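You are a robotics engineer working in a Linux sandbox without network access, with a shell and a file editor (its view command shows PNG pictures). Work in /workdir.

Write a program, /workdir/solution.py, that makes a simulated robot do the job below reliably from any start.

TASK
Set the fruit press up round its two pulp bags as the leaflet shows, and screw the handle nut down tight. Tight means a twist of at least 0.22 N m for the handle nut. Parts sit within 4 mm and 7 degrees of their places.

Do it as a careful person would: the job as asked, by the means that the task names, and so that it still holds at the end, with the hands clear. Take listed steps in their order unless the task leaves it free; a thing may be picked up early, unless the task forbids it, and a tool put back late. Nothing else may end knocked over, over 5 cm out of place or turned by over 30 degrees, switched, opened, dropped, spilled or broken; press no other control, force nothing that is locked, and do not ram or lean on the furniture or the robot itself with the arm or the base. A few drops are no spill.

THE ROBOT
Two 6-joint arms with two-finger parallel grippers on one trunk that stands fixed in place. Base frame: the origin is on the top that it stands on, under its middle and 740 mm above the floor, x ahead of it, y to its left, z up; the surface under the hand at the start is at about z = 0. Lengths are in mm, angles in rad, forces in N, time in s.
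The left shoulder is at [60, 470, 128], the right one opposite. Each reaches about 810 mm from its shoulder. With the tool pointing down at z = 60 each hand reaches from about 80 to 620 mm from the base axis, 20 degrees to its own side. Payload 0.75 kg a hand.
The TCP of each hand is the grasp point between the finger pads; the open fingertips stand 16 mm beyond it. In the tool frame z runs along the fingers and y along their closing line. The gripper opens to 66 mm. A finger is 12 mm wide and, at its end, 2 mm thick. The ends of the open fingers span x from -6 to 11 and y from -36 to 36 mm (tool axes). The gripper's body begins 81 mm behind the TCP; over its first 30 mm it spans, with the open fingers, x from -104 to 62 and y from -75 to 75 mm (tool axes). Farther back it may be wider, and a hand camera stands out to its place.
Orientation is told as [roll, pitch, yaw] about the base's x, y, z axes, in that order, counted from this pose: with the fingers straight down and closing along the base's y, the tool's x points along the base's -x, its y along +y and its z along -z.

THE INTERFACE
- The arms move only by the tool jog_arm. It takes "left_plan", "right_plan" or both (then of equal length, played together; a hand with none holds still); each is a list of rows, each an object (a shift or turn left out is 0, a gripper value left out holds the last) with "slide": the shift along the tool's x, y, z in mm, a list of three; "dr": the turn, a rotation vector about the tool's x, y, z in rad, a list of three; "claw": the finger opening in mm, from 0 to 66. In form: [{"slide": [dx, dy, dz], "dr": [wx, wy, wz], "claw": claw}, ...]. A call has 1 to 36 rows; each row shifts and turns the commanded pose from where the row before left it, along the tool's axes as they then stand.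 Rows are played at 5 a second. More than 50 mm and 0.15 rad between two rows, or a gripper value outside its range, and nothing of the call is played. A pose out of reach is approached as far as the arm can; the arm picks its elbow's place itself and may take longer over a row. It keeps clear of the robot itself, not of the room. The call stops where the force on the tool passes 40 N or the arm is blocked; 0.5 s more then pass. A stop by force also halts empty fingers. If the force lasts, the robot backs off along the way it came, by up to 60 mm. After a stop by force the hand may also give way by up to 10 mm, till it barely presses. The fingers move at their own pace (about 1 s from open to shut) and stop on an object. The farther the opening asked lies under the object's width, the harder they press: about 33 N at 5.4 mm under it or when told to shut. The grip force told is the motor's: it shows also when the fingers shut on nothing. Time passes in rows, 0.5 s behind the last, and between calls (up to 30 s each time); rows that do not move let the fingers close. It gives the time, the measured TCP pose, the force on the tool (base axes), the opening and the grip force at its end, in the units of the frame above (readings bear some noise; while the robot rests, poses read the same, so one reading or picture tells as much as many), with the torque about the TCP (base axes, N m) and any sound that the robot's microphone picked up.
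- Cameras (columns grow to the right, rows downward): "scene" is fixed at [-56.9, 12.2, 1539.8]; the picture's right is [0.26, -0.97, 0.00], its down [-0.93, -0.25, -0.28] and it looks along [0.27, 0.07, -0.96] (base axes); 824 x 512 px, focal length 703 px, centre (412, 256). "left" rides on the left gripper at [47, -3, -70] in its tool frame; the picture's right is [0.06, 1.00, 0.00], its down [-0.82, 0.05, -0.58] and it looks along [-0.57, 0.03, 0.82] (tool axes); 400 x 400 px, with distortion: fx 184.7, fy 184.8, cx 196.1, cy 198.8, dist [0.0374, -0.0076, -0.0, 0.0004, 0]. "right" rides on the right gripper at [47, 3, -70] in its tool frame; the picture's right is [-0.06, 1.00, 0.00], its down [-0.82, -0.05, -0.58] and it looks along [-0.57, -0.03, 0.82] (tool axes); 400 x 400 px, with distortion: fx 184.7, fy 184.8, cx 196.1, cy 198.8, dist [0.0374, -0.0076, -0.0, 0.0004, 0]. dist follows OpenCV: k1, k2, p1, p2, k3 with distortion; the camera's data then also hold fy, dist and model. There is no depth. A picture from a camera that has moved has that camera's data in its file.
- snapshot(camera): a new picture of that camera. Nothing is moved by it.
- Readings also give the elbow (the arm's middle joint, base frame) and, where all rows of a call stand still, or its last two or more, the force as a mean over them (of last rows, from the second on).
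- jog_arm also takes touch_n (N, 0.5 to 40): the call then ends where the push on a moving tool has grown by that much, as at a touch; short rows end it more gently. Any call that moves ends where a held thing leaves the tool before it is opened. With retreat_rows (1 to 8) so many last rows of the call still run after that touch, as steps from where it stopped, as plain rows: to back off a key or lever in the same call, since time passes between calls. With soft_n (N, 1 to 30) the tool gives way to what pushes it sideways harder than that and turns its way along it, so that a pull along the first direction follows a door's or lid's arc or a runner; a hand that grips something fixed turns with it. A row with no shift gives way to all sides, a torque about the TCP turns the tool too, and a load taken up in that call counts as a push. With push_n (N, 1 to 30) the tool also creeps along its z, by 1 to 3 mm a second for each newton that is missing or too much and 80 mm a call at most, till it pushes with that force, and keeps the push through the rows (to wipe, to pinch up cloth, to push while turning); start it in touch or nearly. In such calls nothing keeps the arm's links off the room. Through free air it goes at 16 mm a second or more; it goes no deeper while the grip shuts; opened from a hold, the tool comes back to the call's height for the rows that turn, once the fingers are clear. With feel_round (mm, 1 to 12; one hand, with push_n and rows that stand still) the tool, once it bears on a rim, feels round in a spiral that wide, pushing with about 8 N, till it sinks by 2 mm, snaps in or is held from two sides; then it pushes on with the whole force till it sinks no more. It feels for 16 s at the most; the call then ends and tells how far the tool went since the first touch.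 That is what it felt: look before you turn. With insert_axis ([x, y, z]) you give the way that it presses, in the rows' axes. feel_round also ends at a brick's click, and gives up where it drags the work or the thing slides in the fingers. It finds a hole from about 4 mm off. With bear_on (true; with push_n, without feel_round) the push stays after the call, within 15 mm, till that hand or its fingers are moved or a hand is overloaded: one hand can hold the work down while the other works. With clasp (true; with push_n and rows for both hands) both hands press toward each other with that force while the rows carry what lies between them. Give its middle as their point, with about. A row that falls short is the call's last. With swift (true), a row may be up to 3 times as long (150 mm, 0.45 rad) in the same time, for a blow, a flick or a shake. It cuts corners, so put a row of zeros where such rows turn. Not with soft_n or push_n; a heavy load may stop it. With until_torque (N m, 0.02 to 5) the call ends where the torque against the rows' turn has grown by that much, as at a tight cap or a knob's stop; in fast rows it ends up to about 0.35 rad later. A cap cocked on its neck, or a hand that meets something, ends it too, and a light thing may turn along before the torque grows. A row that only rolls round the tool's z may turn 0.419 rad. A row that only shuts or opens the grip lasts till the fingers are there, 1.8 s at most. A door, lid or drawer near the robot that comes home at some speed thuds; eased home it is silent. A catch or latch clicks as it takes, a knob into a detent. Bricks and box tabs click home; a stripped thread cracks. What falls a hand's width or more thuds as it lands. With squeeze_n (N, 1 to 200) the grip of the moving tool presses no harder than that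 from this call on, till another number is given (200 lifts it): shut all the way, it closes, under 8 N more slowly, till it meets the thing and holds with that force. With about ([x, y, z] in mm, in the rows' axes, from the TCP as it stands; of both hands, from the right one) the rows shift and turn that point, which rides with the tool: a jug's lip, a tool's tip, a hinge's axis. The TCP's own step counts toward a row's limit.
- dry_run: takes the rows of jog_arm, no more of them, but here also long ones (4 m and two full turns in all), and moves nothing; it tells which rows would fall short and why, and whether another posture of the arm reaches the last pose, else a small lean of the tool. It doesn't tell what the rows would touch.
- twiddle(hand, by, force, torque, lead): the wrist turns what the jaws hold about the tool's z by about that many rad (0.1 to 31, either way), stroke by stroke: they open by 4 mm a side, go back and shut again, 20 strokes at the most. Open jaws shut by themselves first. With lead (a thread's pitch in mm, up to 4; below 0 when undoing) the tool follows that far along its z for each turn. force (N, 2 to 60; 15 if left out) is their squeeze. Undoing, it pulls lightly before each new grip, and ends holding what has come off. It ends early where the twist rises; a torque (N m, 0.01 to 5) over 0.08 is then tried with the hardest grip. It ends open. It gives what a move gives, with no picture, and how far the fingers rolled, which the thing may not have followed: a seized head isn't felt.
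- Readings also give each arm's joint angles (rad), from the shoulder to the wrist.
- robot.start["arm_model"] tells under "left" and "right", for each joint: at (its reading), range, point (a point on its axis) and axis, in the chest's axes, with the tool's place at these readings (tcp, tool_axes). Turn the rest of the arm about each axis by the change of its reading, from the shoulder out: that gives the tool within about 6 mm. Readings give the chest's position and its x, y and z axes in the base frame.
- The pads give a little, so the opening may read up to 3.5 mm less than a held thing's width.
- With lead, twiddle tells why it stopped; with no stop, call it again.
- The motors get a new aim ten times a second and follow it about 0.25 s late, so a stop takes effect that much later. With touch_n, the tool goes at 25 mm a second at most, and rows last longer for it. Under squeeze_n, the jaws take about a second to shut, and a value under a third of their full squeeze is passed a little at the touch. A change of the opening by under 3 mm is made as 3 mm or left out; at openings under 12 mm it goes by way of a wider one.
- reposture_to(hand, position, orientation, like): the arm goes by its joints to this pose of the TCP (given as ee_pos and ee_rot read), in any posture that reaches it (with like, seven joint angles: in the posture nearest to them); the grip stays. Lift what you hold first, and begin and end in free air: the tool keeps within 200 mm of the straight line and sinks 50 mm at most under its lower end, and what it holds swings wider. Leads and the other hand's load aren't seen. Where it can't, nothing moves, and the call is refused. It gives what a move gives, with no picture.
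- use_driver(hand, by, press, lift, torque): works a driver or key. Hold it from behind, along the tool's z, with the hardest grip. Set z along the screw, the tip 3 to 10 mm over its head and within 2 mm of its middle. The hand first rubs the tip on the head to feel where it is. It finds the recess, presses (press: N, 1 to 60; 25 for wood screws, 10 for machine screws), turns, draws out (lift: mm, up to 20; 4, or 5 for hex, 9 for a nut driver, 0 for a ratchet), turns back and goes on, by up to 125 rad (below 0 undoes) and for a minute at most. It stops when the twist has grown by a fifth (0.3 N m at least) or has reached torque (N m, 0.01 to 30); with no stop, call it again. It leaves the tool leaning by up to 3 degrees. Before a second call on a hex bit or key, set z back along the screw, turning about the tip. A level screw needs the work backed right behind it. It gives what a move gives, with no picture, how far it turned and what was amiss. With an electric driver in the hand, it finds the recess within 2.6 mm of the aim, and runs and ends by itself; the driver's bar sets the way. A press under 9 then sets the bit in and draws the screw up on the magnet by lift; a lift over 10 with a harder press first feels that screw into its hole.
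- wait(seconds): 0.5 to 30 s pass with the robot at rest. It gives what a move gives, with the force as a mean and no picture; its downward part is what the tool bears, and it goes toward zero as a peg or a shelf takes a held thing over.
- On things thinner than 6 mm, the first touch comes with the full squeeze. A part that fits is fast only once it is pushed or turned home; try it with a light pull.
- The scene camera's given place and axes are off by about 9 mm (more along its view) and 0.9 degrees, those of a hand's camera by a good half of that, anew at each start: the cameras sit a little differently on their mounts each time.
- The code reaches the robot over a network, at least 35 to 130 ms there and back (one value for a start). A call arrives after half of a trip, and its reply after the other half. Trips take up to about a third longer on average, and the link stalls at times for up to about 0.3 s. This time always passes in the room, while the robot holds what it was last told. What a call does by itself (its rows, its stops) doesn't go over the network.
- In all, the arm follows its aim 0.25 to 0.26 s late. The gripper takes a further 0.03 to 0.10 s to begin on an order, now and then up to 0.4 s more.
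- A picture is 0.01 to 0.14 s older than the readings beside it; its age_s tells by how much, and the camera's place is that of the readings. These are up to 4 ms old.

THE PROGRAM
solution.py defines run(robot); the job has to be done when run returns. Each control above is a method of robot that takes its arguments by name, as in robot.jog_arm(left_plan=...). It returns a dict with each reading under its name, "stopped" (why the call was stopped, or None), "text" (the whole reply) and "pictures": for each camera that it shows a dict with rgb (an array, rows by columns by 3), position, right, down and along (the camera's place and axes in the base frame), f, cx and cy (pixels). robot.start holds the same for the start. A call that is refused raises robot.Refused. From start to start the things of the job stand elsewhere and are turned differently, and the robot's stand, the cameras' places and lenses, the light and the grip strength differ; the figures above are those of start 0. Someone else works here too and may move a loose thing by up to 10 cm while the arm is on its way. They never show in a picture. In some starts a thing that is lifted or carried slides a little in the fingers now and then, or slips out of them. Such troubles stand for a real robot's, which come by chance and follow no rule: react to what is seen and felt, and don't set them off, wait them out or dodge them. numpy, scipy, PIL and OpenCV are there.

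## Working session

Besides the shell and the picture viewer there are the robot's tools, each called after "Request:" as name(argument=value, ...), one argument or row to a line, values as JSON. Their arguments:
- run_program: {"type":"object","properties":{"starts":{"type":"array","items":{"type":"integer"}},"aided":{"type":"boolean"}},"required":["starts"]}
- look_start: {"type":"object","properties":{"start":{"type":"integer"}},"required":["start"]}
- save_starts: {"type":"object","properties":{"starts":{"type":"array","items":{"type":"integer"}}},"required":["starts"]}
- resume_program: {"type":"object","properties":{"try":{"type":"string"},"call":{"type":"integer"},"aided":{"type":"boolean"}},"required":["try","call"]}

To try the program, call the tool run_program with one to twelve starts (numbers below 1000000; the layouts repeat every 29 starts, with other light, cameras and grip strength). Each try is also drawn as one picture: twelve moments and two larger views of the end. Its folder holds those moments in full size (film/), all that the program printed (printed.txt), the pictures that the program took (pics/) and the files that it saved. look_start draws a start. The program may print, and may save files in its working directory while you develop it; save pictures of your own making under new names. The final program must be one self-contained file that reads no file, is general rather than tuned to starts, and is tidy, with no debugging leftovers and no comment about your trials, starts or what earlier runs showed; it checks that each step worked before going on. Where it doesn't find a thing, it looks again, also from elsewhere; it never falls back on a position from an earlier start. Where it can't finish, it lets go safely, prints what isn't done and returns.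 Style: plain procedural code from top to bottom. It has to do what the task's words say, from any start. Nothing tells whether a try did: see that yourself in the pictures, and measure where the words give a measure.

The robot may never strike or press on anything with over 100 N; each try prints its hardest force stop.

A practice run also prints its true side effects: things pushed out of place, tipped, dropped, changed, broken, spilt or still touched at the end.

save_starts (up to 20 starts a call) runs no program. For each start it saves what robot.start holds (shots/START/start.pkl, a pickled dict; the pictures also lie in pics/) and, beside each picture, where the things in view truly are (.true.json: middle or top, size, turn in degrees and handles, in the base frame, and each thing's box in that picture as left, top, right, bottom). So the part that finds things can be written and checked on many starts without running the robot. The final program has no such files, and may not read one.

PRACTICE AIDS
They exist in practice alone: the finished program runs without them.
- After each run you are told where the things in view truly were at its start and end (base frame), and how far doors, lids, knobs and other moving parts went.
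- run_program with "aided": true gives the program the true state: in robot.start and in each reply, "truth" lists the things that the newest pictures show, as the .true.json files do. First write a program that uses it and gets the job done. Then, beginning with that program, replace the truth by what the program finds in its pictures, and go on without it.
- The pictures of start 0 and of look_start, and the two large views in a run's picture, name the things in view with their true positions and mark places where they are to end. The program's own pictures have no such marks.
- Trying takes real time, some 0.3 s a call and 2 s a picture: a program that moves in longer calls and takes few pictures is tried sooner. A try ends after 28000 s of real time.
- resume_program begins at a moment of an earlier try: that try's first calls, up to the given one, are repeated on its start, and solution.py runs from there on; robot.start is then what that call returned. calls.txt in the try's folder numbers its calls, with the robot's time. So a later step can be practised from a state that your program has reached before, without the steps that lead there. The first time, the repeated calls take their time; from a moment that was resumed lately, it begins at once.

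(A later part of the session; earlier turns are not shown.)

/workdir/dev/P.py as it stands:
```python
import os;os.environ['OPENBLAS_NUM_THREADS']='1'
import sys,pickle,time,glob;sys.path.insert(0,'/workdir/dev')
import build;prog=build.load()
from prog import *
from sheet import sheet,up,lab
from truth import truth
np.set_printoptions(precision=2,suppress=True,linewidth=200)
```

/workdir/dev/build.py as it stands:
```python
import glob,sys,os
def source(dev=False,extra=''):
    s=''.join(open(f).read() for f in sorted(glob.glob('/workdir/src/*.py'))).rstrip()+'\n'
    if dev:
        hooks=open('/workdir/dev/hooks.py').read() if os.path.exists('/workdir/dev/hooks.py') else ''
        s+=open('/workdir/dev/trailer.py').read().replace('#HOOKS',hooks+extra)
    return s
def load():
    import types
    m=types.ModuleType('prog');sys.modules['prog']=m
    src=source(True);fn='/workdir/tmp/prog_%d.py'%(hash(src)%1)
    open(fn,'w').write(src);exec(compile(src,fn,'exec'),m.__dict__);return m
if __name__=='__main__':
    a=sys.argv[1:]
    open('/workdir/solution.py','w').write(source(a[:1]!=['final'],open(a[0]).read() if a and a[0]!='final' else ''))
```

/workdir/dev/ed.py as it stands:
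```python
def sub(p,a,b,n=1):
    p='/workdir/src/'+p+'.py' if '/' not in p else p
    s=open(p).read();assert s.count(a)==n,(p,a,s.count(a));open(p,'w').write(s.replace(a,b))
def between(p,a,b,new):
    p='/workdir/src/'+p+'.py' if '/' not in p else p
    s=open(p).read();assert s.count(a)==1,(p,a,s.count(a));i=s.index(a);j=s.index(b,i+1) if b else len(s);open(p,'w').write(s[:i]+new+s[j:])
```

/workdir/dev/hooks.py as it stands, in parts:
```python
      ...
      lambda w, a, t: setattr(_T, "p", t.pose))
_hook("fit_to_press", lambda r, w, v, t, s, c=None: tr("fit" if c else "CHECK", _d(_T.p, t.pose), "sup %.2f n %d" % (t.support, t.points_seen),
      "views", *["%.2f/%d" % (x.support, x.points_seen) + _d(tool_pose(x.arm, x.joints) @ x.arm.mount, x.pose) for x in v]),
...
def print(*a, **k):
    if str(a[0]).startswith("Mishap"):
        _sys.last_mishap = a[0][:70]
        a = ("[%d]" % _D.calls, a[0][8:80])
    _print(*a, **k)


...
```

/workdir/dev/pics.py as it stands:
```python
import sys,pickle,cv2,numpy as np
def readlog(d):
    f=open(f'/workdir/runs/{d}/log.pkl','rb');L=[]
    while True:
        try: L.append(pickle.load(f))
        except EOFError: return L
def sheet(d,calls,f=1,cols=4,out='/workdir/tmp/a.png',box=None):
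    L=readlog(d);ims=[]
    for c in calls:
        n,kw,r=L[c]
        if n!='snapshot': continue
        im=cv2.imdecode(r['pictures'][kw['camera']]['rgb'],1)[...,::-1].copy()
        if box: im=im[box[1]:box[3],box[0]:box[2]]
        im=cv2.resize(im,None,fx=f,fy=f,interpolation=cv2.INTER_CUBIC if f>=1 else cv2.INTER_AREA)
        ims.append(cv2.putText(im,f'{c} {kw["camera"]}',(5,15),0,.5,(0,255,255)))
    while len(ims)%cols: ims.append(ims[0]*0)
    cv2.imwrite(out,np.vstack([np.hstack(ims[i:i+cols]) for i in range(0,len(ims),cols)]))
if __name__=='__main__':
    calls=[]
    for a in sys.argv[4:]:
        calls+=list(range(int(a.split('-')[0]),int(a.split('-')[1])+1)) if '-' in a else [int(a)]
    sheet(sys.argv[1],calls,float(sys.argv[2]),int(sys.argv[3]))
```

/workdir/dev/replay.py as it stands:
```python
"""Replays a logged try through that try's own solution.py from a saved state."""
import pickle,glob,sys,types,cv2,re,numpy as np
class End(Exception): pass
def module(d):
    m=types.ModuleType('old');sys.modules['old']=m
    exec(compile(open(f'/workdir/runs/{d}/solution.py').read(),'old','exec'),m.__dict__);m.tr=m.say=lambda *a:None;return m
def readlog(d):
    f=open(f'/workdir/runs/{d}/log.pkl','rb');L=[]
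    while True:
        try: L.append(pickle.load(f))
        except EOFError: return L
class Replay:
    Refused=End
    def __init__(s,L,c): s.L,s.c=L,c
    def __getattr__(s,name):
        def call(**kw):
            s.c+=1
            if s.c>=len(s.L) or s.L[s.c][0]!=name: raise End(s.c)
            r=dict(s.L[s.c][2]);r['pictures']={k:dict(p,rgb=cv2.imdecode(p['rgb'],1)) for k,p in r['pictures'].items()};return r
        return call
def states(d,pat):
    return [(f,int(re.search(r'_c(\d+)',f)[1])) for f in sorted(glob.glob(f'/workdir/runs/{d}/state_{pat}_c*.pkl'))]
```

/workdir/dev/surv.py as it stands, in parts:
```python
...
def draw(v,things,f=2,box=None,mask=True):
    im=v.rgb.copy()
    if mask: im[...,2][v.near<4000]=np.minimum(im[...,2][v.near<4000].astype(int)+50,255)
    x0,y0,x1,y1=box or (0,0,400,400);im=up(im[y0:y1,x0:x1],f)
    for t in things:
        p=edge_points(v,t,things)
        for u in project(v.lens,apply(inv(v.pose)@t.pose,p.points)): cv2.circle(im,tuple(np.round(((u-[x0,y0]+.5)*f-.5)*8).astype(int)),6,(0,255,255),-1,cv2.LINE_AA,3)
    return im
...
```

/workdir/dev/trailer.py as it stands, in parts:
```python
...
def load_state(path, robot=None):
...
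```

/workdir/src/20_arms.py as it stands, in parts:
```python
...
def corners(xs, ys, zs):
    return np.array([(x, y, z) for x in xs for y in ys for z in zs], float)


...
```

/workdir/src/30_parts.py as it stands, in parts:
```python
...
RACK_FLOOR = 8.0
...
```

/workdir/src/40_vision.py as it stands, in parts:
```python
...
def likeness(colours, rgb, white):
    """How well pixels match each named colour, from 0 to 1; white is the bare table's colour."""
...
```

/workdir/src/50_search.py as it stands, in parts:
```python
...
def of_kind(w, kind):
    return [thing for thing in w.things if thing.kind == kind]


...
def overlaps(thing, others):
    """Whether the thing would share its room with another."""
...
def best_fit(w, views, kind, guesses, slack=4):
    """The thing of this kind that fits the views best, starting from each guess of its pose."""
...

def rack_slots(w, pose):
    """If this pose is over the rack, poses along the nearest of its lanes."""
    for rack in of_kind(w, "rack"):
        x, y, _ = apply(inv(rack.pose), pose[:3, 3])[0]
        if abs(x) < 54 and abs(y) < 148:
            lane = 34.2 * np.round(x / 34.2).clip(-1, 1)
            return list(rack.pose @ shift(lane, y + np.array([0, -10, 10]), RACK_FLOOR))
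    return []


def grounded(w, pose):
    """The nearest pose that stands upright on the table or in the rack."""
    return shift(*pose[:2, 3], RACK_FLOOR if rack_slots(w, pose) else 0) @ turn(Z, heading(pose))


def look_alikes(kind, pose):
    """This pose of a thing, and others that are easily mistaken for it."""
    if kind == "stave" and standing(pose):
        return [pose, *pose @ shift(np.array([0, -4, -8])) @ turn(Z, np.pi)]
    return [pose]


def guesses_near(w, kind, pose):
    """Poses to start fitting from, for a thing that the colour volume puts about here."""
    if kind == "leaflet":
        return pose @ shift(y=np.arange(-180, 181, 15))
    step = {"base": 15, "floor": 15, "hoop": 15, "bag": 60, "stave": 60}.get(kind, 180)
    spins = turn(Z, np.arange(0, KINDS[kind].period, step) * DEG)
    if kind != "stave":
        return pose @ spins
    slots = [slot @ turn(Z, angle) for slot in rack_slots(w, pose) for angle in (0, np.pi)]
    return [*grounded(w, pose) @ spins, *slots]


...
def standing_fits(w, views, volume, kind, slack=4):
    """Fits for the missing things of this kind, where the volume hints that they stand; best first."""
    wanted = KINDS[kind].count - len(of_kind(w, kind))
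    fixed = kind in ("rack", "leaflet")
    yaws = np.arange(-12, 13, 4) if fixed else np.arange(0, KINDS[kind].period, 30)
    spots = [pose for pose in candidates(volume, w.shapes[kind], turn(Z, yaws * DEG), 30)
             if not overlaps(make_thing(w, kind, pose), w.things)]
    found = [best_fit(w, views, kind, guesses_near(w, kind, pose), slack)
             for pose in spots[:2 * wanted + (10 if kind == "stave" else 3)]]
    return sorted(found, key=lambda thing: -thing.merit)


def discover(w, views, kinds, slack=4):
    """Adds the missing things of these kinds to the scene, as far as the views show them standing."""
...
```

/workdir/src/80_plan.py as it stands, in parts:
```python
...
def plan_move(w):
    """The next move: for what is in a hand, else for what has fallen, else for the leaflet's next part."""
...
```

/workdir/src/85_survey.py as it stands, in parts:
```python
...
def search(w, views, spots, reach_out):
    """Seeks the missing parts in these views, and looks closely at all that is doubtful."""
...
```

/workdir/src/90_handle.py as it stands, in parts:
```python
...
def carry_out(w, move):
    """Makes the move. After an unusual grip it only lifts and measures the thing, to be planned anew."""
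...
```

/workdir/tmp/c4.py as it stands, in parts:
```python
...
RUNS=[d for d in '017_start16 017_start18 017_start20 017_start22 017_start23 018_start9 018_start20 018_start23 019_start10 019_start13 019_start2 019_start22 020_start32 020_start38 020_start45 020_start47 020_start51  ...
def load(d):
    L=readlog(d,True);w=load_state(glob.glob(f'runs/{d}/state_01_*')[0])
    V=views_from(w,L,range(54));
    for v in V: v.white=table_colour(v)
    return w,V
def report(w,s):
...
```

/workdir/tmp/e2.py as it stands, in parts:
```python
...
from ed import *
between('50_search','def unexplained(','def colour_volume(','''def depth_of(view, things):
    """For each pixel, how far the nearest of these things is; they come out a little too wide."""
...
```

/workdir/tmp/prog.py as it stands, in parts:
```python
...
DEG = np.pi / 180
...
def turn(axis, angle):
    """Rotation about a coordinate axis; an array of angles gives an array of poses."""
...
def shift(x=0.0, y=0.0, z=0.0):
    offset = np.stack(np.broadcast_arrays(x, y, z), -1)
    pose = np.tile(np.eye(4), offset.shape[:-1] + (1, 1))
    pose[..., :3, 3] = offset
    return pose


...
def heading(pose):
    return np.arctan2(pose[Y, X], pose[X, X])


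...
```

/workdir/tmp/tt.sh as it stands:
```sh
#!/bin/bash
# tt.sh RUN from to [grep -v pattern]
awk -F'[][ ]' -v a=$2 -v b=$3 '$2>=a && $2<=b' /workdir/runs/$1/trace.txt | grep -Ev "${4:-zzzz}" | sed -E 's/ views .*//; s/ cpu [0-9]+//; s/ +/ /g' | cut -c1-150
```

```bash
cd /workdir && grep -n "rack_slots" src/*.py && python - <<'EOF'
import sys;sys.path.insert(0,'dev')
from ed import *
between('50_search','def rack_slots','def look_alikes','''def grounded(w, pose):
    """The nearest pose that stands upright on the table or in the rack."""
    in_rack = any((abs(inv(rack.pose) @ pose)[:2, 3] < (54, 148)).all() for rack in of_kind(w, "rack"))
    return shift(*pose[:2, 3], RACK_FLOOR * in_rack) @ turn(Z, heading(pose))


def rack_guesses(w):
    """For each stretch of the rack, poses in which a stave could stand there; colour does not show it."""
    x, y, yaw = np.vstack([corners([0], (0, -14, 14), range(0, 360, 30)),
                           corners((-34.2, 34.2), (0, -14, 14), (0, 180))]).T
    return [rack.pose @ shift(x, y + stretch, RACK_FLOOR) @ turn(Z, yaw * DEG)
            for rack in of_kind(w, "rack") for stretch in range(-126, 127, 42)]


''')
sub('50_search','''    if kind != "stave":
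        return pose @ spins
    slots = [slot @ turn(Z, angle) for slot in rack_slots(w, pose) for angle in (0, np.pi)]
    return [*grounded(w, pose) @ spins, *slots]
''','''    return (grounded(w, pose) if kind == "stave" else pose) @ spins
''')
sub('50_search','''    found = [best_fit(w, views, kind, guesses_near(w, kind, pose), slack)
             for pose in spots[:2 * wanted + (10 if kind == "stave" else 3)]]
    return sorted(found, key=lambda thing: -thing.merit)''','''    guesses = [guesses_near(w, kind, pose) for pose in spots[:2 * wanted + (10 if kind == "stave" else 3)]]
    if kind == "stave":
        guesses += rack_guesses(w)
    return sorted((best_fit(w, views, kind, poses, slack) for poses in guesses), key=lambda thing: -thing.merit)''')
EOF
python dev/build.py; cat > tmp/c5.py <<'EOF'
import sys;sys.path.insert(0,'tmp')
from c4 import *
for d in (RUNS[int(sys.argv[1])::2] if len(sys.argv[1])<2 else sys.argv[1:]):
    w,V=load(d);s=int(d.split('start')[1])%29;t=time.time()
    w.things=[x for x in w.things if x.kind!='stave']
    sf=prog.standing_fits;F=[]
    def f(*a): r=sf(*a);F[:]=r;return r
    prog.standing_fits=f
    discover(w,V,['stave']);prog.standing_fits=sf
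    ph=max([x.merit for x in F if not overlaps(x,w.things) ]+[0])
    print(d,s,'%.0fs'%(time.time()-t),report(w,s),'phantom %.2f'%ph,flush=True)
EOF
(timeout 550 python tmp/c5.py 0 > tmp/o1.txt 2>&1 & timeout 550 python tmp/c5.py 1 > tmp/o2.txt 2>&1; wait); cat tmp/o1.txt tmp/o2.txt | cut -c1-220
```

```text
src/50_search.py:170:def rack_slots(w, pose):
src/50_search.py:182:    return shift(*pose[:2, 3], RACK_FLOOR if rack_slots(w, pose) else 0) @ turn(Z, heading(pose))
src/50_search.py:200:    slots = [slot @ turn(Z, angle) for slot in rack_slots(w, pose) for angle in (0, np.pi)]
017_start16 16 18s [rack x2 y-102 yaw171] err 0.9/-1 merit 0.43 [rack x130 y219 yaw-127] err 7.2/-168 merit 0.61 n=8 others>=0.43 phantom 0.23
017_start20 20 17s [rack x6 y44 yaw-178] err 2.1/-1 merit 0.63 n=8 others>=0.68 phantom 0.20
017_start23 23 16s [rack x-3 y-7 yaw-145] err 1.3/-1 merit 0.54 n=8 others>=0.57 phantom 0.25
019_start13 13 18s [rack x1 y68 yaw-20] err 0.6/1 merit 0.54 n=8 others>=0.53 phantom 0.25
019_start22 22 17s [rack x1 y58 yaw151] err 1.1/0 merit 0.53 n=8 others>=0.52 phantom 0.19
020_start38 9 17s [rack x0 y-142 yaw148] err 0.8/-0 merit 0.58 [rack x34 y104 yaw0] err 1.3/0 merit 0.56 n=8 others>=0.52 phantom 0.21
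020_start47 18 16s [rack x5 y101 yaw-1] err 1.5/-1 merit 0.62 n=8 others>=0.61 phantom 0.18
020_start52 23 16s [rack x-3 y-7 yaw-145] err 1.4/-1 merit 0.56 n=8 others>=0.65 phantom 0.23
014_start14 14 18s [rack x-1 y35 yaw-177] err 1.6/-1 merit 0.59 n=8 others>=0.62 phantom 0.19
017_start18 18 18s [rack x209 y123 yaw-157] err 7.2/176 merit 0.65 [rack x6 y101 yaw-1] err 1.2/0 merit 0.70 n=8 others>=0.65 phantom 0.22
017_start22 22 15s [rack x1 y58 yaw151] err 1.4/0 merit 0.53 n=8 others>=0.54 phantom 0.19
019_start10 10 16s [rack x-3 y133 yaw32] err 1.2/-2 merit 0.58 n=8 others>=0.56 phantom 0.17
019_start2 2 19s [rack x35 y29 yaw0] err 1.2/-1 merit 0.61 n=8 others>=0.54 phantom 0.18
020_start32 3 18s [rack x-7 y61 yaw163] err 1.5/-0 merit 0.58 n=8 others>=0.67 phantom 0.28
020_start45 16 16s [rack x2 y-102 yaw171] err 0.6/-0 merit 0.59 [rack x130 y219 yaw-127] err 7.0/-170 merit 0.63 n=8 others>=0.63 phantom 0.27
020_start51 22 16s [rack x1 y58 yaw151] err 1.8/1 merit 0.60 n=8 others>=0.52 phantom 0.21
021_start52 23 16s [rack x-3 y-7 yaw-145] err 1.4/-0 merit 0.57 n=8 others>=0.64 phantom 0.25
014_start3 3 17s [rack x-8 y61 yaw163] err 1.6/0 merit 0.62 n=8 others>=0.67 phantom 0.29
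```

```bash
cd /workdir && cat > tmp/c6.py <<'EOF'
import glob,re,collections,numpy as np,sys
R=collections.defaultdict(list);S=collections.defaultdict(list);W=collections.defaultdict(list)
for f in sorted(glob.glob('runs/0[12]*/trace.txt')):
    d=f.split('/')[1]
    if d<(sys.argv[1] if len(sys.argv)>1 else '017'): continue
    k=None;n=0
    for l in open(f):
        m=re.search(r'MOVE \d+ (\w+) (\w+) (\w+) (\w+).* w (\d+)',l)
        if m: k,n,wd,us=m[1],0,m[5],m[4]
        m=re.search(r'^\[(\d+) .*locate .*merit ([\d.]+)',l)
        if m and k: R[k].append((float(m[2]),d[:3]+d[9:]+':'+m[1]))
        m=re.search(r'^\[(\d+) .* fit .* sup ([\d.]+)',l)
        if m and k: S[k].append((float(m[2]),d[:3]+d[9:]+':'+m[1]))
        m=re.search(r'^\[(\d+) .*fingers \w+ 0 -> ([\d.]+)',l)
        if m and k and n==0 and us=='usual': W[k+wd].append((float(m[2]),d[:3]+d[9:]+':'+m[1]));n=1
for T in (R,S):
  for k,v in T.items():
    v.sort();a=np.array([x for x,_ in v]);print(k,len(a),np.percentile(a,[1,5,25,50]).round(2),*['%.2f@%s'%x for x in v[:4]])
  print()
for k,v in W.items():
    v.sort();a=np.array([x for x,_ in v]);print(k,len(a),np.percentile(a,[2,50,98]).round(1),*['%.1f@%s'%x for x in v[:2]+v[-3:]])
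EOF
python tmp/c6.py
```

```text
floor 34 [0.62 0.66 0.7  0.75] 0.61@01716:56 0.65@02030:56 0.67@02036:58 0.67@02047:56
block 64 [0.77 0.79 0.85 0.87] 0.75@01719:698 0.78@01724:529 0.78@02045:576 0.79@01724:668
bag 143 [0.58 0.69 0.8  0.85] 0.56@01913:231 0.58@01911:185 0.58@02038:495 0.63@01913:101
stave 289 [0.42 0.59 0.71 0.78] 0.26@01722:523 0.31@02152:307 0.39@02030:491 0.42@02038:645
hoop 41 [0.17 0.29 0.37 0.48] 0.15@02036:657 0.20@02055:491 0.29@01720:375 0.29@02036:684
board 60 [0.71 0.78 0.83 0.87] 0.71@01724:479 0.71@02136:607 0.75@02033:454 0.78@01719:587
plate 19 [0.63 0.7  0.77 0.84] 0.61@01716:639 0.71@02136:758 0.72@02047:639 0.72@02050:887
washer 24 [0.36 0.39 0.56 0.63] 0.36@01723:606 0.37@01723:639 0.50@01723:736 0.50@02047:678
nut 21 [0.74 0.74 0.76 0.78] 0.74@01727:718 0.74@01728:763 0.74@02136:827 0.75@0198:218

floor 62 [0.29 0.35 0.5  0.64] 0.27@02035:64 0.30@02036:136 0.33@02055:111 0.35@02036:129
block 114 [0.12 0.29 0.69 0.74] 0.09@02136:683 0.12@02136:692 0.13@02136:678 0.17@02136:690
bag 179 [0.26 0.47 0.74 0.84] 0.19@01922:296 0.25@01910:146 0.26@01910:158 0.26@01913:435
stave 574 [0.39 0.55 0.71 0.78] 0.02@01716:404 0.20@01716:217 0.33@0198:302 0.35@0198:307
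hoop 152 [0.03 0.04 0.24 0.53] 0.03@02038:786 0.03@02038:788 0.03@02038:827 0.03@02038:841
board 156 [0.24 0.32 0.56 0.69] 0.21@02050:730 0.22@02050:579 0.26@01716:497 0.26@01716:502
plate 36 [0.61 0.71 0.79 0.82] 0.59@01720:586 0.65@01720:582 0.73@02045:690 0.74@01723:572
washer 35 [0.51 0.56 0.62 0.67] 0.49@02136:804 0.54@01728:750 0.57@01719:766 0.57@02047:691
nut 41 [0.28 0.54 0.6  0.66] 0.11@02155:713 0.54@01724:762 0.54@02136:840 0.55@01727:729

floor17 10 [17.6 17.7 17.8] 17.6@02030:59 17.6@02036:125 17.8@02045:123 17.8@02051:124 17.8@02052:59
bag39 31 [39.4 40.  40.2] 39.4@02038:107 39.4@02038:517 40.2@02052:143 40.2@02152:146 40.3@02033:116
bag41 8 [41.  41.2 41.2] 41.0@02030:133 41.1@02051:200 41.2@02136:110 41.2@02136:157 41.2@02152:115
stave42 43 [41.  41.2 41.3] 41.0@02030:187 41.0@02030:290 41.2@02155:316 41.3@02032:211 41.5@02155:168
stave9 100 [ 7.6  7.8 12. ] 7.4@02050:350 7.5@02033:381 12.0@02052:388 12.0@02136:294 12.0@02152:310
hoop11 13 [11.3 11.6 11.6] 11.3@02032:439 11.4@02033:428 11.6@02052:593 11.6@02055:437 11.6@02055:971
board10 28 [0.  8.8 9. ] 0.0@02033:457 0.0@02136:569 9.0@02135:468 9.0@02155:466 9.0@02155:521
block24 25 [22.7 22.9 23.2] 22.6@02032:519 22.8@02045:603 23.0@02136:736 23.2@02136:712 23.2@02155:555
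plate40 9 [38.9 39.1 39.4] 38.9@02047:649 39.0@02033:607 39.2@02045:681 39.4@02032:634 39.4@02136:761
washer41 9 [40.  41.1 41.3] 40.0@02050:919 40.3@02030:673 41.2@02135:609 41.2@02155:683 41.3@02032:661
nut35 9 [35.4 35.6 35.7] 35.4@02047:714 35.5@02032:687 35.6@02135:637 35.6@02136:830 35.7@02155:709
floor5 5 [6.1 6.2 6.5] 6.1@02047:59 6.2@02032:127 6.2@02050:60 6.4@02036:61 6.5@02035:59
floor56 5 [57.7 57.8 57.8] 57.7@02135:60 57.7@02155:60 57.8@02136:61 57.8@02136:84 57.8@02152:60
hoop23 3 [24.  24.2 24.4] 24.0@02136:482 24.2@02135:442 24.0@02136:482 24.2@02135:442 24.4@02155:408
```

```bash
cd /workdir && tmp/tt.sh 021_start36 476 500 "route|settle"; tmp/tt.sh 021_start36 500 575 "route|settle|travel|glide"; python dev/pics.py 021_start36 1 4 486-499 560-570
```

```text
[476 929] CHECK (0.6 -0.6 -0.0 | 0.1 -0.1 0.4) sup 0.69 n 264
[476 929] fill 0.88 1.5
[476 929] seated (0.6 -0.6 -0.0 | 0.1 -0.1 0.4)
[476 929] ==== MOVE 17 hoop left press usual tilt 30/30 w 23 from [226. 591. 9.] to [411. 95. 151.] lift [ 0. 0. 38.]
[477 937] travel True left err 3.4
[478 941] travel True right err 1.0
[479 941] locate (2.9 -1.8 0.8 | -0.0 -0.0 -0.3) merit 0.58
[480 943] glide 35 err [-0. -0.4 1.4] F [0.4 1.3 1.1] Tz -0.02
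[481 945] glide 33 err [ 0.3 0.4 -0.2] F [-0.7 0.2 1. ] Tz -0.08
[482 946] fingers left 0 -> 24.0
[483 948] glide 38 err [-1.5 -0.9 -2.5] F [-0.5 0.2 -4.8] Tz 0.04
[484 955] travel True left err 1.5
[486 955] fit (-0.2 0.0 0.2 | -0.9 0.2 0.3) sup 0.63 n 509
[487 959] glide 88 err [2.5 1.3 1.9] F [-0.1 -0.1 -0.7] Tz 0.04
[488 960] glide 3 err [ 0.7 1. -1.6] F [ 2. -1.8 -0.8] Tz 0.01
[489 961] glide 2 err [-1.6 -1.8 -0.9] F [ 2. -3.3 -0.9] Tz 0.01
[490 962] glide 2 err [ 0.5 1.4 -0.7] F [ 1.7 -2.8 -1.7] Tz 0.00
[492 962] fit (-0.3 0.4 -1.1 | -0.3 0.0 0.3) sup 0.58 n 599
[493 963] glide 1 err [ 0. -0.1 0.6] F [ 2. -3.1 -1.2] Tz 0.02
[494 965] glide 9 err [1. 0.5 2.3] F [-0.4 0.5 -1. ] Tz 0.01
[495 966] glide 6 err [ 0.5 0.7 -0.7] F [ 0.6 0.1 -1.3] Tz 0.03
[495 966] lower True (-1.1 -0.9 -1.9 | 0.1 0.3 0.3)
[496 967] fingers left 33.7 -> 34.0
[497 969] glide 55 err [-0.4 -2.2 4. ] F [ 0.3 -1.3 -1.5] Tz -0.01
[499 969] CHECK (-1.0 0.6 0.4 | -1.3 -0.1 1.4) sup 0.27 n 475
[499 969] fill 0.39 0.8
[499 969] RECOVER [374.67 174.33 243.8 ] Mishap: a hoop does not sit right.
[500 973] travel True left err 1.1
[515 1011] RECHECK hoop 0.58 at [412. 94. 160.] up [ 0. -0.02 1. ] doubted
[532 1070] SEEK hoop 7
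[532 1070] CLOSELY True True
[532 1070] fill 0.92 2.4
[532 1070] ==== MOVE 18 board right press usual tilt 30/30 w 10 from [ 461. -381. 20.] to [382. 92. 148.] lift [ 0. 0. 38.]
[536 1090] locate (0.4 -0.4 0.1 | -0.0 0.1 -0.2) merit 0.87
[539 1095] fingers right 0 -> 8.8
[543 1103] fit (1.4 -1.2 2.1 | -0.7 0.2 -0.7) sup 0.48 n 399
[547 1106] fit (0.7 0.4 -0.4 | 0.5 -0.5 0.8) sup 0.32 n 359
[553 1114] lower True (0.8 -0.4 -0.8 | 0.0 -0.1 0.2)
[556 1124] lower True (-1.2 0.1 -0.2 | 0.1 0.3 0.0)
[557 1124] fingers right 20.8 -> 20.8
[560 1127] CHECK (-1.5 -0.8 0.7 | -0.3 -0.3 -0.7) sup 0.66 n 228
[560 1127] fill 0.97 1.6
[560 1127] seated (-1.5 -0.8 0.7 | -0.3 -0.3 -0.7)
[560 1127] ==== MOVE 19 board right table usual tilt 0/0 w 10 from [ 437. -116. 20.] to [155. -50. 0.] lift [ 0. 0. 38.]
[564 1143] locate (0.5 -1.3 0.2 | 0.1 0.1 -0.1) merit 0.88
[569 1149] fingers right 0 -> 0.0
[570 1150] fingers right 20.8 -> 21.0
[571 1152] RECOVER [431.9 -87.99 89.78] Mishap: the grip on a board missed.
```

View /workdir/tmp/a.png

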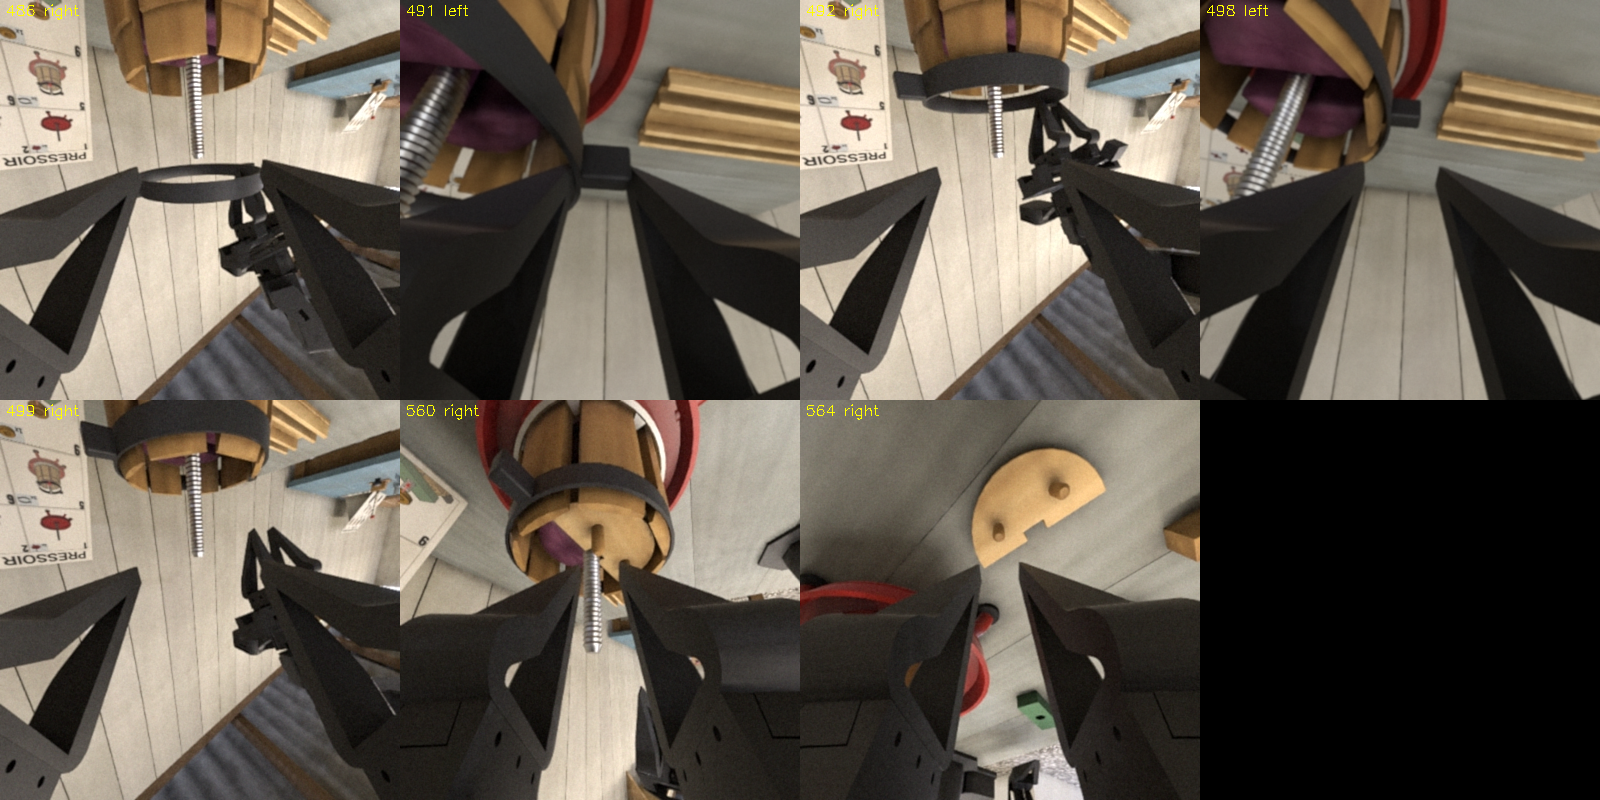

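```bash
cd /workdir && tmp/tt.sh 021_start36 563 615 "route|travel" | head -40; tmp/tt.sh 020_start33 450 500 "route|travel" | head -24;  tmp/tt.sh 021_start36 665 700 "route|travel|settle" | head -40;  python dev/pics.py 021_start36 0.8 4 572-585 677-692
```

```text
[564 1143] locate (0.5 -1.3 0.2 | 0.1 0.1 -0.1) merit 0.88
[565 1145] glide 51 err [ 0.8 -0.9 -2.4] F [-0.7 0.2 1.1] Tz 0.00
[566 1146] glide 19 err [ 1.3 -0.7 -0.9] F [1.2 0.6 1.2] Tz 0.00
[567 1147] glide 1 err [-1.5 -0.1 -2.1] F [2.7 2.1 0.3] Tz 0.01
[568 1148] glide 2 err [0.1 0.7 1.5] F [ 3.9 3.9 -0.8] Tz -0.02
[568 1148] settle 2 calls 0.9
[569 1149] fingers right 0 -> 0.0
[570 1150] fingers right 20.8 -> 21.0
[571 1152] glide 55 err [ 0.6 1.2 -1.9] F [ 0.4 0.6 -1.8] Tz 0.00
[571 1152] RECOVER [431.9 -87.99 89.78] Mishap: the grip on a board missed.
[587 1201] RECHECK board 0.88 at [ 437. -118. 20.] up [-0. 0. 1.] gone
[587 1201] SEEK board 7
[604 1264] SEEK board 7
[604 1264] CLOSELY True False
[604 1264] fill 0.86 1.3
[604 1264] ==== MOVE 20 board right table usual tilt 0/0 w 10 from [ 494. -176. 20.] to [155. -50. 0.] lift [ 0. 0. 38.]
[607 1275] locate (-0.2 -0.0 0.2 | 0.0 0.1 0.1) merit 0.71
[608 1277] glide 48 err [ 2. -3.7 -0.5] F [0.8 0.4 1.3] Tz -0.03
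[609 1278] glide 22 err [-2.2 2.9 -0.1] F [-0.5 0.2 1.1] Tz 0.03
[610 1279] glide 3 err [ 1.1 -1.4 -1.1] F [-3. -1.2 0.5] Tz 0.01
[611 1280] glide 1 err [ 1. -1.3 0.3] F [-2.6 -1.4 0.2] Tz -0.01
[612 1280] glide 2 err [-1.1 2.1 0.7] F [-1. -0.9 0.3] Tz 0.01
[613 1281] glide 2 err [-0.3 -1.1 -3.1] F [ 3.2 2.1 -0.5] Tz 0.02
[613 1281] settle 4 calls 1.6
[614 1282] fingers right 0 -> 8.8
[615 1284] glide 38 err [-0.1 -0.9 0.4] F [ 0.6 0.7 -1.6] Tz -0.01
[615 1284] settle 0 calls 0.9
[450 834] CHECK (0.8 0.8 0.8 | -0.6 0.3 0.3) sup 0.63 n 639
[450 834] fill 0.89 1.0
[450 834] seated (0.8 0.8 0.8 | -0.6 0.3 0.3)
[450 834] ==== MOVE 16 board right press usual tilt 10/10 w 10 from [ 434. -218. 20.] to [369. -17. 148.] lift [ 0. 0. 38.]
[454 848] locate (0.2 -1.2 0.2 | 0.0 0.1 -0.3) merit 0.75
[455 850] glide 47 err [-1.6 -0. -2.4] F [ 4.1 2.2 -1. ] Tz 0.01
[456 851] glide 19 err [ 0.1 -0.6 1.4] F [-0.1 0.7 0.6] Tz -0.01
[456 851] settle 0 calls 0.9
[457 852] fingers right 0 -> 0.0
[458 854] fingers right 20.8 -> 21.1
[459 855] glide 55 err [ 0. -0.9 1.5] F [ 0.7 -0.6 -1.3] Tz -0.03
[459 855] RECOVER [ 456.87 -198.45 92.23] Mishap: the grip on a board missed.
[477 913] RECHECK board 0.75 at [ 433. -219. 20.] up [-0. 0. 1.] gone
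[477 913] SEEK board 7
[494 970] SEEK board 7
[494 970] CLOSELY True False
[494 970] fill 0.88 2.1
[494 970] ==== MOVE 17 board right press usual tilt 20/20 w 10 from [ 474. -267. 20.] to [369. -17. 148.] lift [ 0. 0. 38.]
[497 984] locate (0.3 -0.7 -0.1 | -0.0 0.1 0.1) merit 0.91
[498 986] glide 48 err [-1.2 -0.4 0.3] F [5.3 1.6 0.2] Tz 0.03
[499 987] glide 22 err [0. 1.2 0.5] F [1.4 1.5 0.8] Tz 0.04
[500 988] glide 1 err [-0.7 0.6 -0. ] F [-0.1 -0.1 0.7] Tz 0.00
[500 988] settle 1 calls 1.2
[665 1367] glide 44 err [ 0.8 -0.1 -1.9] F [ 0.2 -0.8 0.5] Tz -0.07
[666 1368] glide 30 err [-0.6 -0.7 0.1] F [-0.5 -1.7 0.9] Tz -0.01
[667 1370] fingers right 0 -> 23.0
[668 1372] glide 38 err [ 2.6 -1.1 -1.4] F [-0.1 0. -2.2] Tz 0.06
[671 1377] fit (-0.3 4.9 1.7 | -0.5 -0.0 -0.4) sup 0.34 n 204
[672 1379] glide 11 err [ 2.5 -1.9 -1.8] F [1.6 6.8 1.7] Tz -0.04
[673 1380] glide 3 err [-0.5 0.8 -0.9] F [ 1.7 5.3 -0.3] Tz -0.03
[674 1381] glide 22 err [-0.6 -0.3 2.8] F [-1.8 -5.5 -2.1] Tz 0.03
[675 1382] glide 2 err [-1.1 1.9 -4.4] F [1. 4.3 1.6] Tz -0.04
[676 1383] glide 4 err [ 0.8 -1.3 2.6] F [-0.3 0.4 -1.8] Tz 0.06
[678 1383] fit (-0.5 1.0 -0.2 | 2.3 0.2 -1.1) sup 0.13 n 198
[680 1383] seek_load (7.7 -1.8 -9.3 | -1.3 0.2 -0.1)
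[680 1383] fit (0.3 -0.1 -0.1 | 1.1 0.1 -0.3) sup 0.21 n 203
[681 1387] glide 12 err [ 1. -0. 0.1] F [-1.5 -6. -0.7] Tz 0.03
[683 1387] fit (-2.2 -0.1 0.4 | -0.7 0.2 -0.9) sup 0.09 n 209
[685 1387] seek_load (-7.4 -1.5 9.4 | 0.3 -1.8 -1.5)
[685 1387] fit (-1.0 0.8 0.1 | 0.5 1.4 -0.2) sup 0.19 n 180
[686 1390] glide 11 err [ 0.9 1.3 -3.1] F [3. 7. 0.8] Tz 0.00
[687 1391] glide 3 err [ 0.2 -1.9 -1.5] F [ 0.6 2. -1.3] Tz 0.02
[688 1392] glide 2 err [-1.1 1.1 0.3] F [0.4 3.7 1.3] Tz -0.03
[690 1392] fit (-0.4 -0.1 -0.1 | 0.4 0.3 -1.1) sup 0.17 n 192
[692 1392] seek_load (0.1 -0.7 0.5 | -0.6 -1.1 -0.5)
[692 1392] fit (-1.4 -0.2 -0.2 | 1.0 1.3 -1.8) sup 0.12 n 194
[693 1395] glide 1 err [0.6 0.2 2.6] F [-1.3 -6.4 -2.1] Tz 0.06
[694 1396] glide 2 err [-0.1 0.1 -0.2] F [2.8 8.1 1.4] Tz -0.02
[695 1398] glide 9 err [ 0.3 -1.2 2.2] F [3.5 7.9 1.2] Tz -0.07
[696 1399] glide 7 err [ 0.8 -0.1 6.6] F [1.6 5. 4.8] Tz -0.06
[698 1411] jiggle z 176.6
[699 1412] glide 9 err [1.8 0.1 2.7] F [0.1 1. 1.2] Tz -0.05
[700 1413] glide 6 err [ 1. -0.7 1.7] F [2.2 3.5 1.2] Tz -0.09
[700 1413] lower True (2.1 -1.5 1.6 | 0.0 -0.2 -0.4)
```

View /workdir/tmp/a.png

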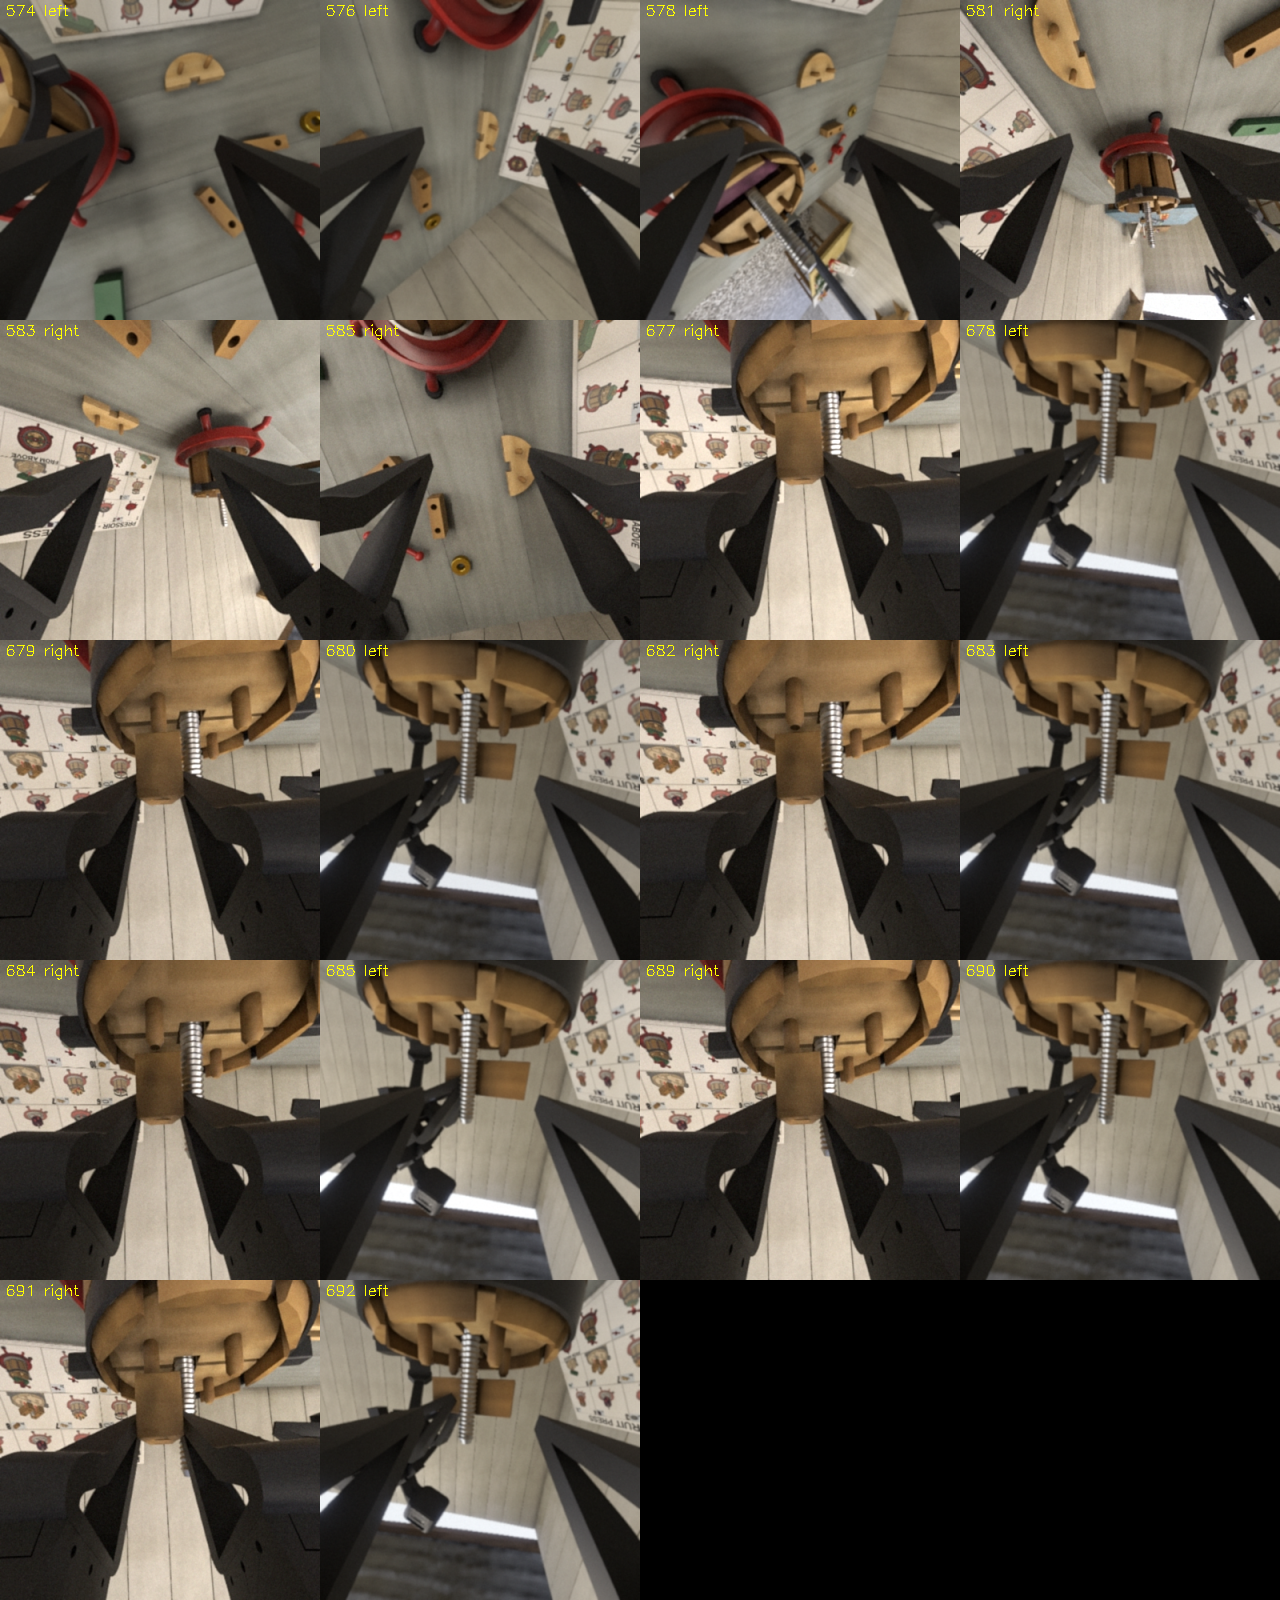

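```bash
cd /workdir && cat > tmp/c7.py <<'EOF'
import sys;sys.path.insert(0,'dev')
from replay import *
from surv import draw
import P
d,pat,calls=sys.argv[1],sys.argv[2],list(map(int,sys.argv[3:]))
m=module(d);L=readlog(d);ims=[]
f,c=[x for x in states(d,pat) if x[1]<calls[0]][-1]
w=m.load_state(f,Replay(L,c));mv=m.plan_move(w)
ftp=m.fit_to_press
def f2(w,v,t,*a):
    ftp(w,v,t,*a)
    if w.robot.c in calls:
        row=[]
        for x in v:
            print(w.robot.c,x.arm.name,'white',x.white,len(x.table),'arm',x.arm.white,'sup %.2f'%x.support,'thing %.2f'%t.support)
            lk=m.likeness([t.shape.colour],x.rgb.astype(np.float32),x.white)[0]
            row+=[draw(x,w.things,2,(80,0,320,240)),cv2.resize(cv2.cvtColor((lk*255).astype(np.uint8),cv2.COLOR_GRAY2RGB)[0:240,80:320],None,fx=2,fy=2)]
        ims.append(np.hstack(row))
        if w.robot.c==calls[-1]: raise End
m.fit_to_press=f2
try: m.carry_out(w,mv)
except (End,RuntimeError) as e: print(repr(e))
cv2.imwrite('tmp/a.png',np.vstack(ims)[...,::-1])
EOF
timeout 200 python tmp/c7.py 021_start36 '??_block' 671 678
```

```text
671 right white [148. 125. 100.] 1331 arm [148. 130. 113.] sup 0.48 thing 0.34
671 left white [132. 109.  77.] 2390 arm [129. 116. 101.] sup 0.18 thing 0.34
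678 right white [139. 125.  96.] 1336 arm [148. 130. 113.] sup 0.25 thing 0.13
678 left white [118.5  97.   69. ] 2392 arm [129. 116. 101.] sup 0.17 thing 0.13
End()
```

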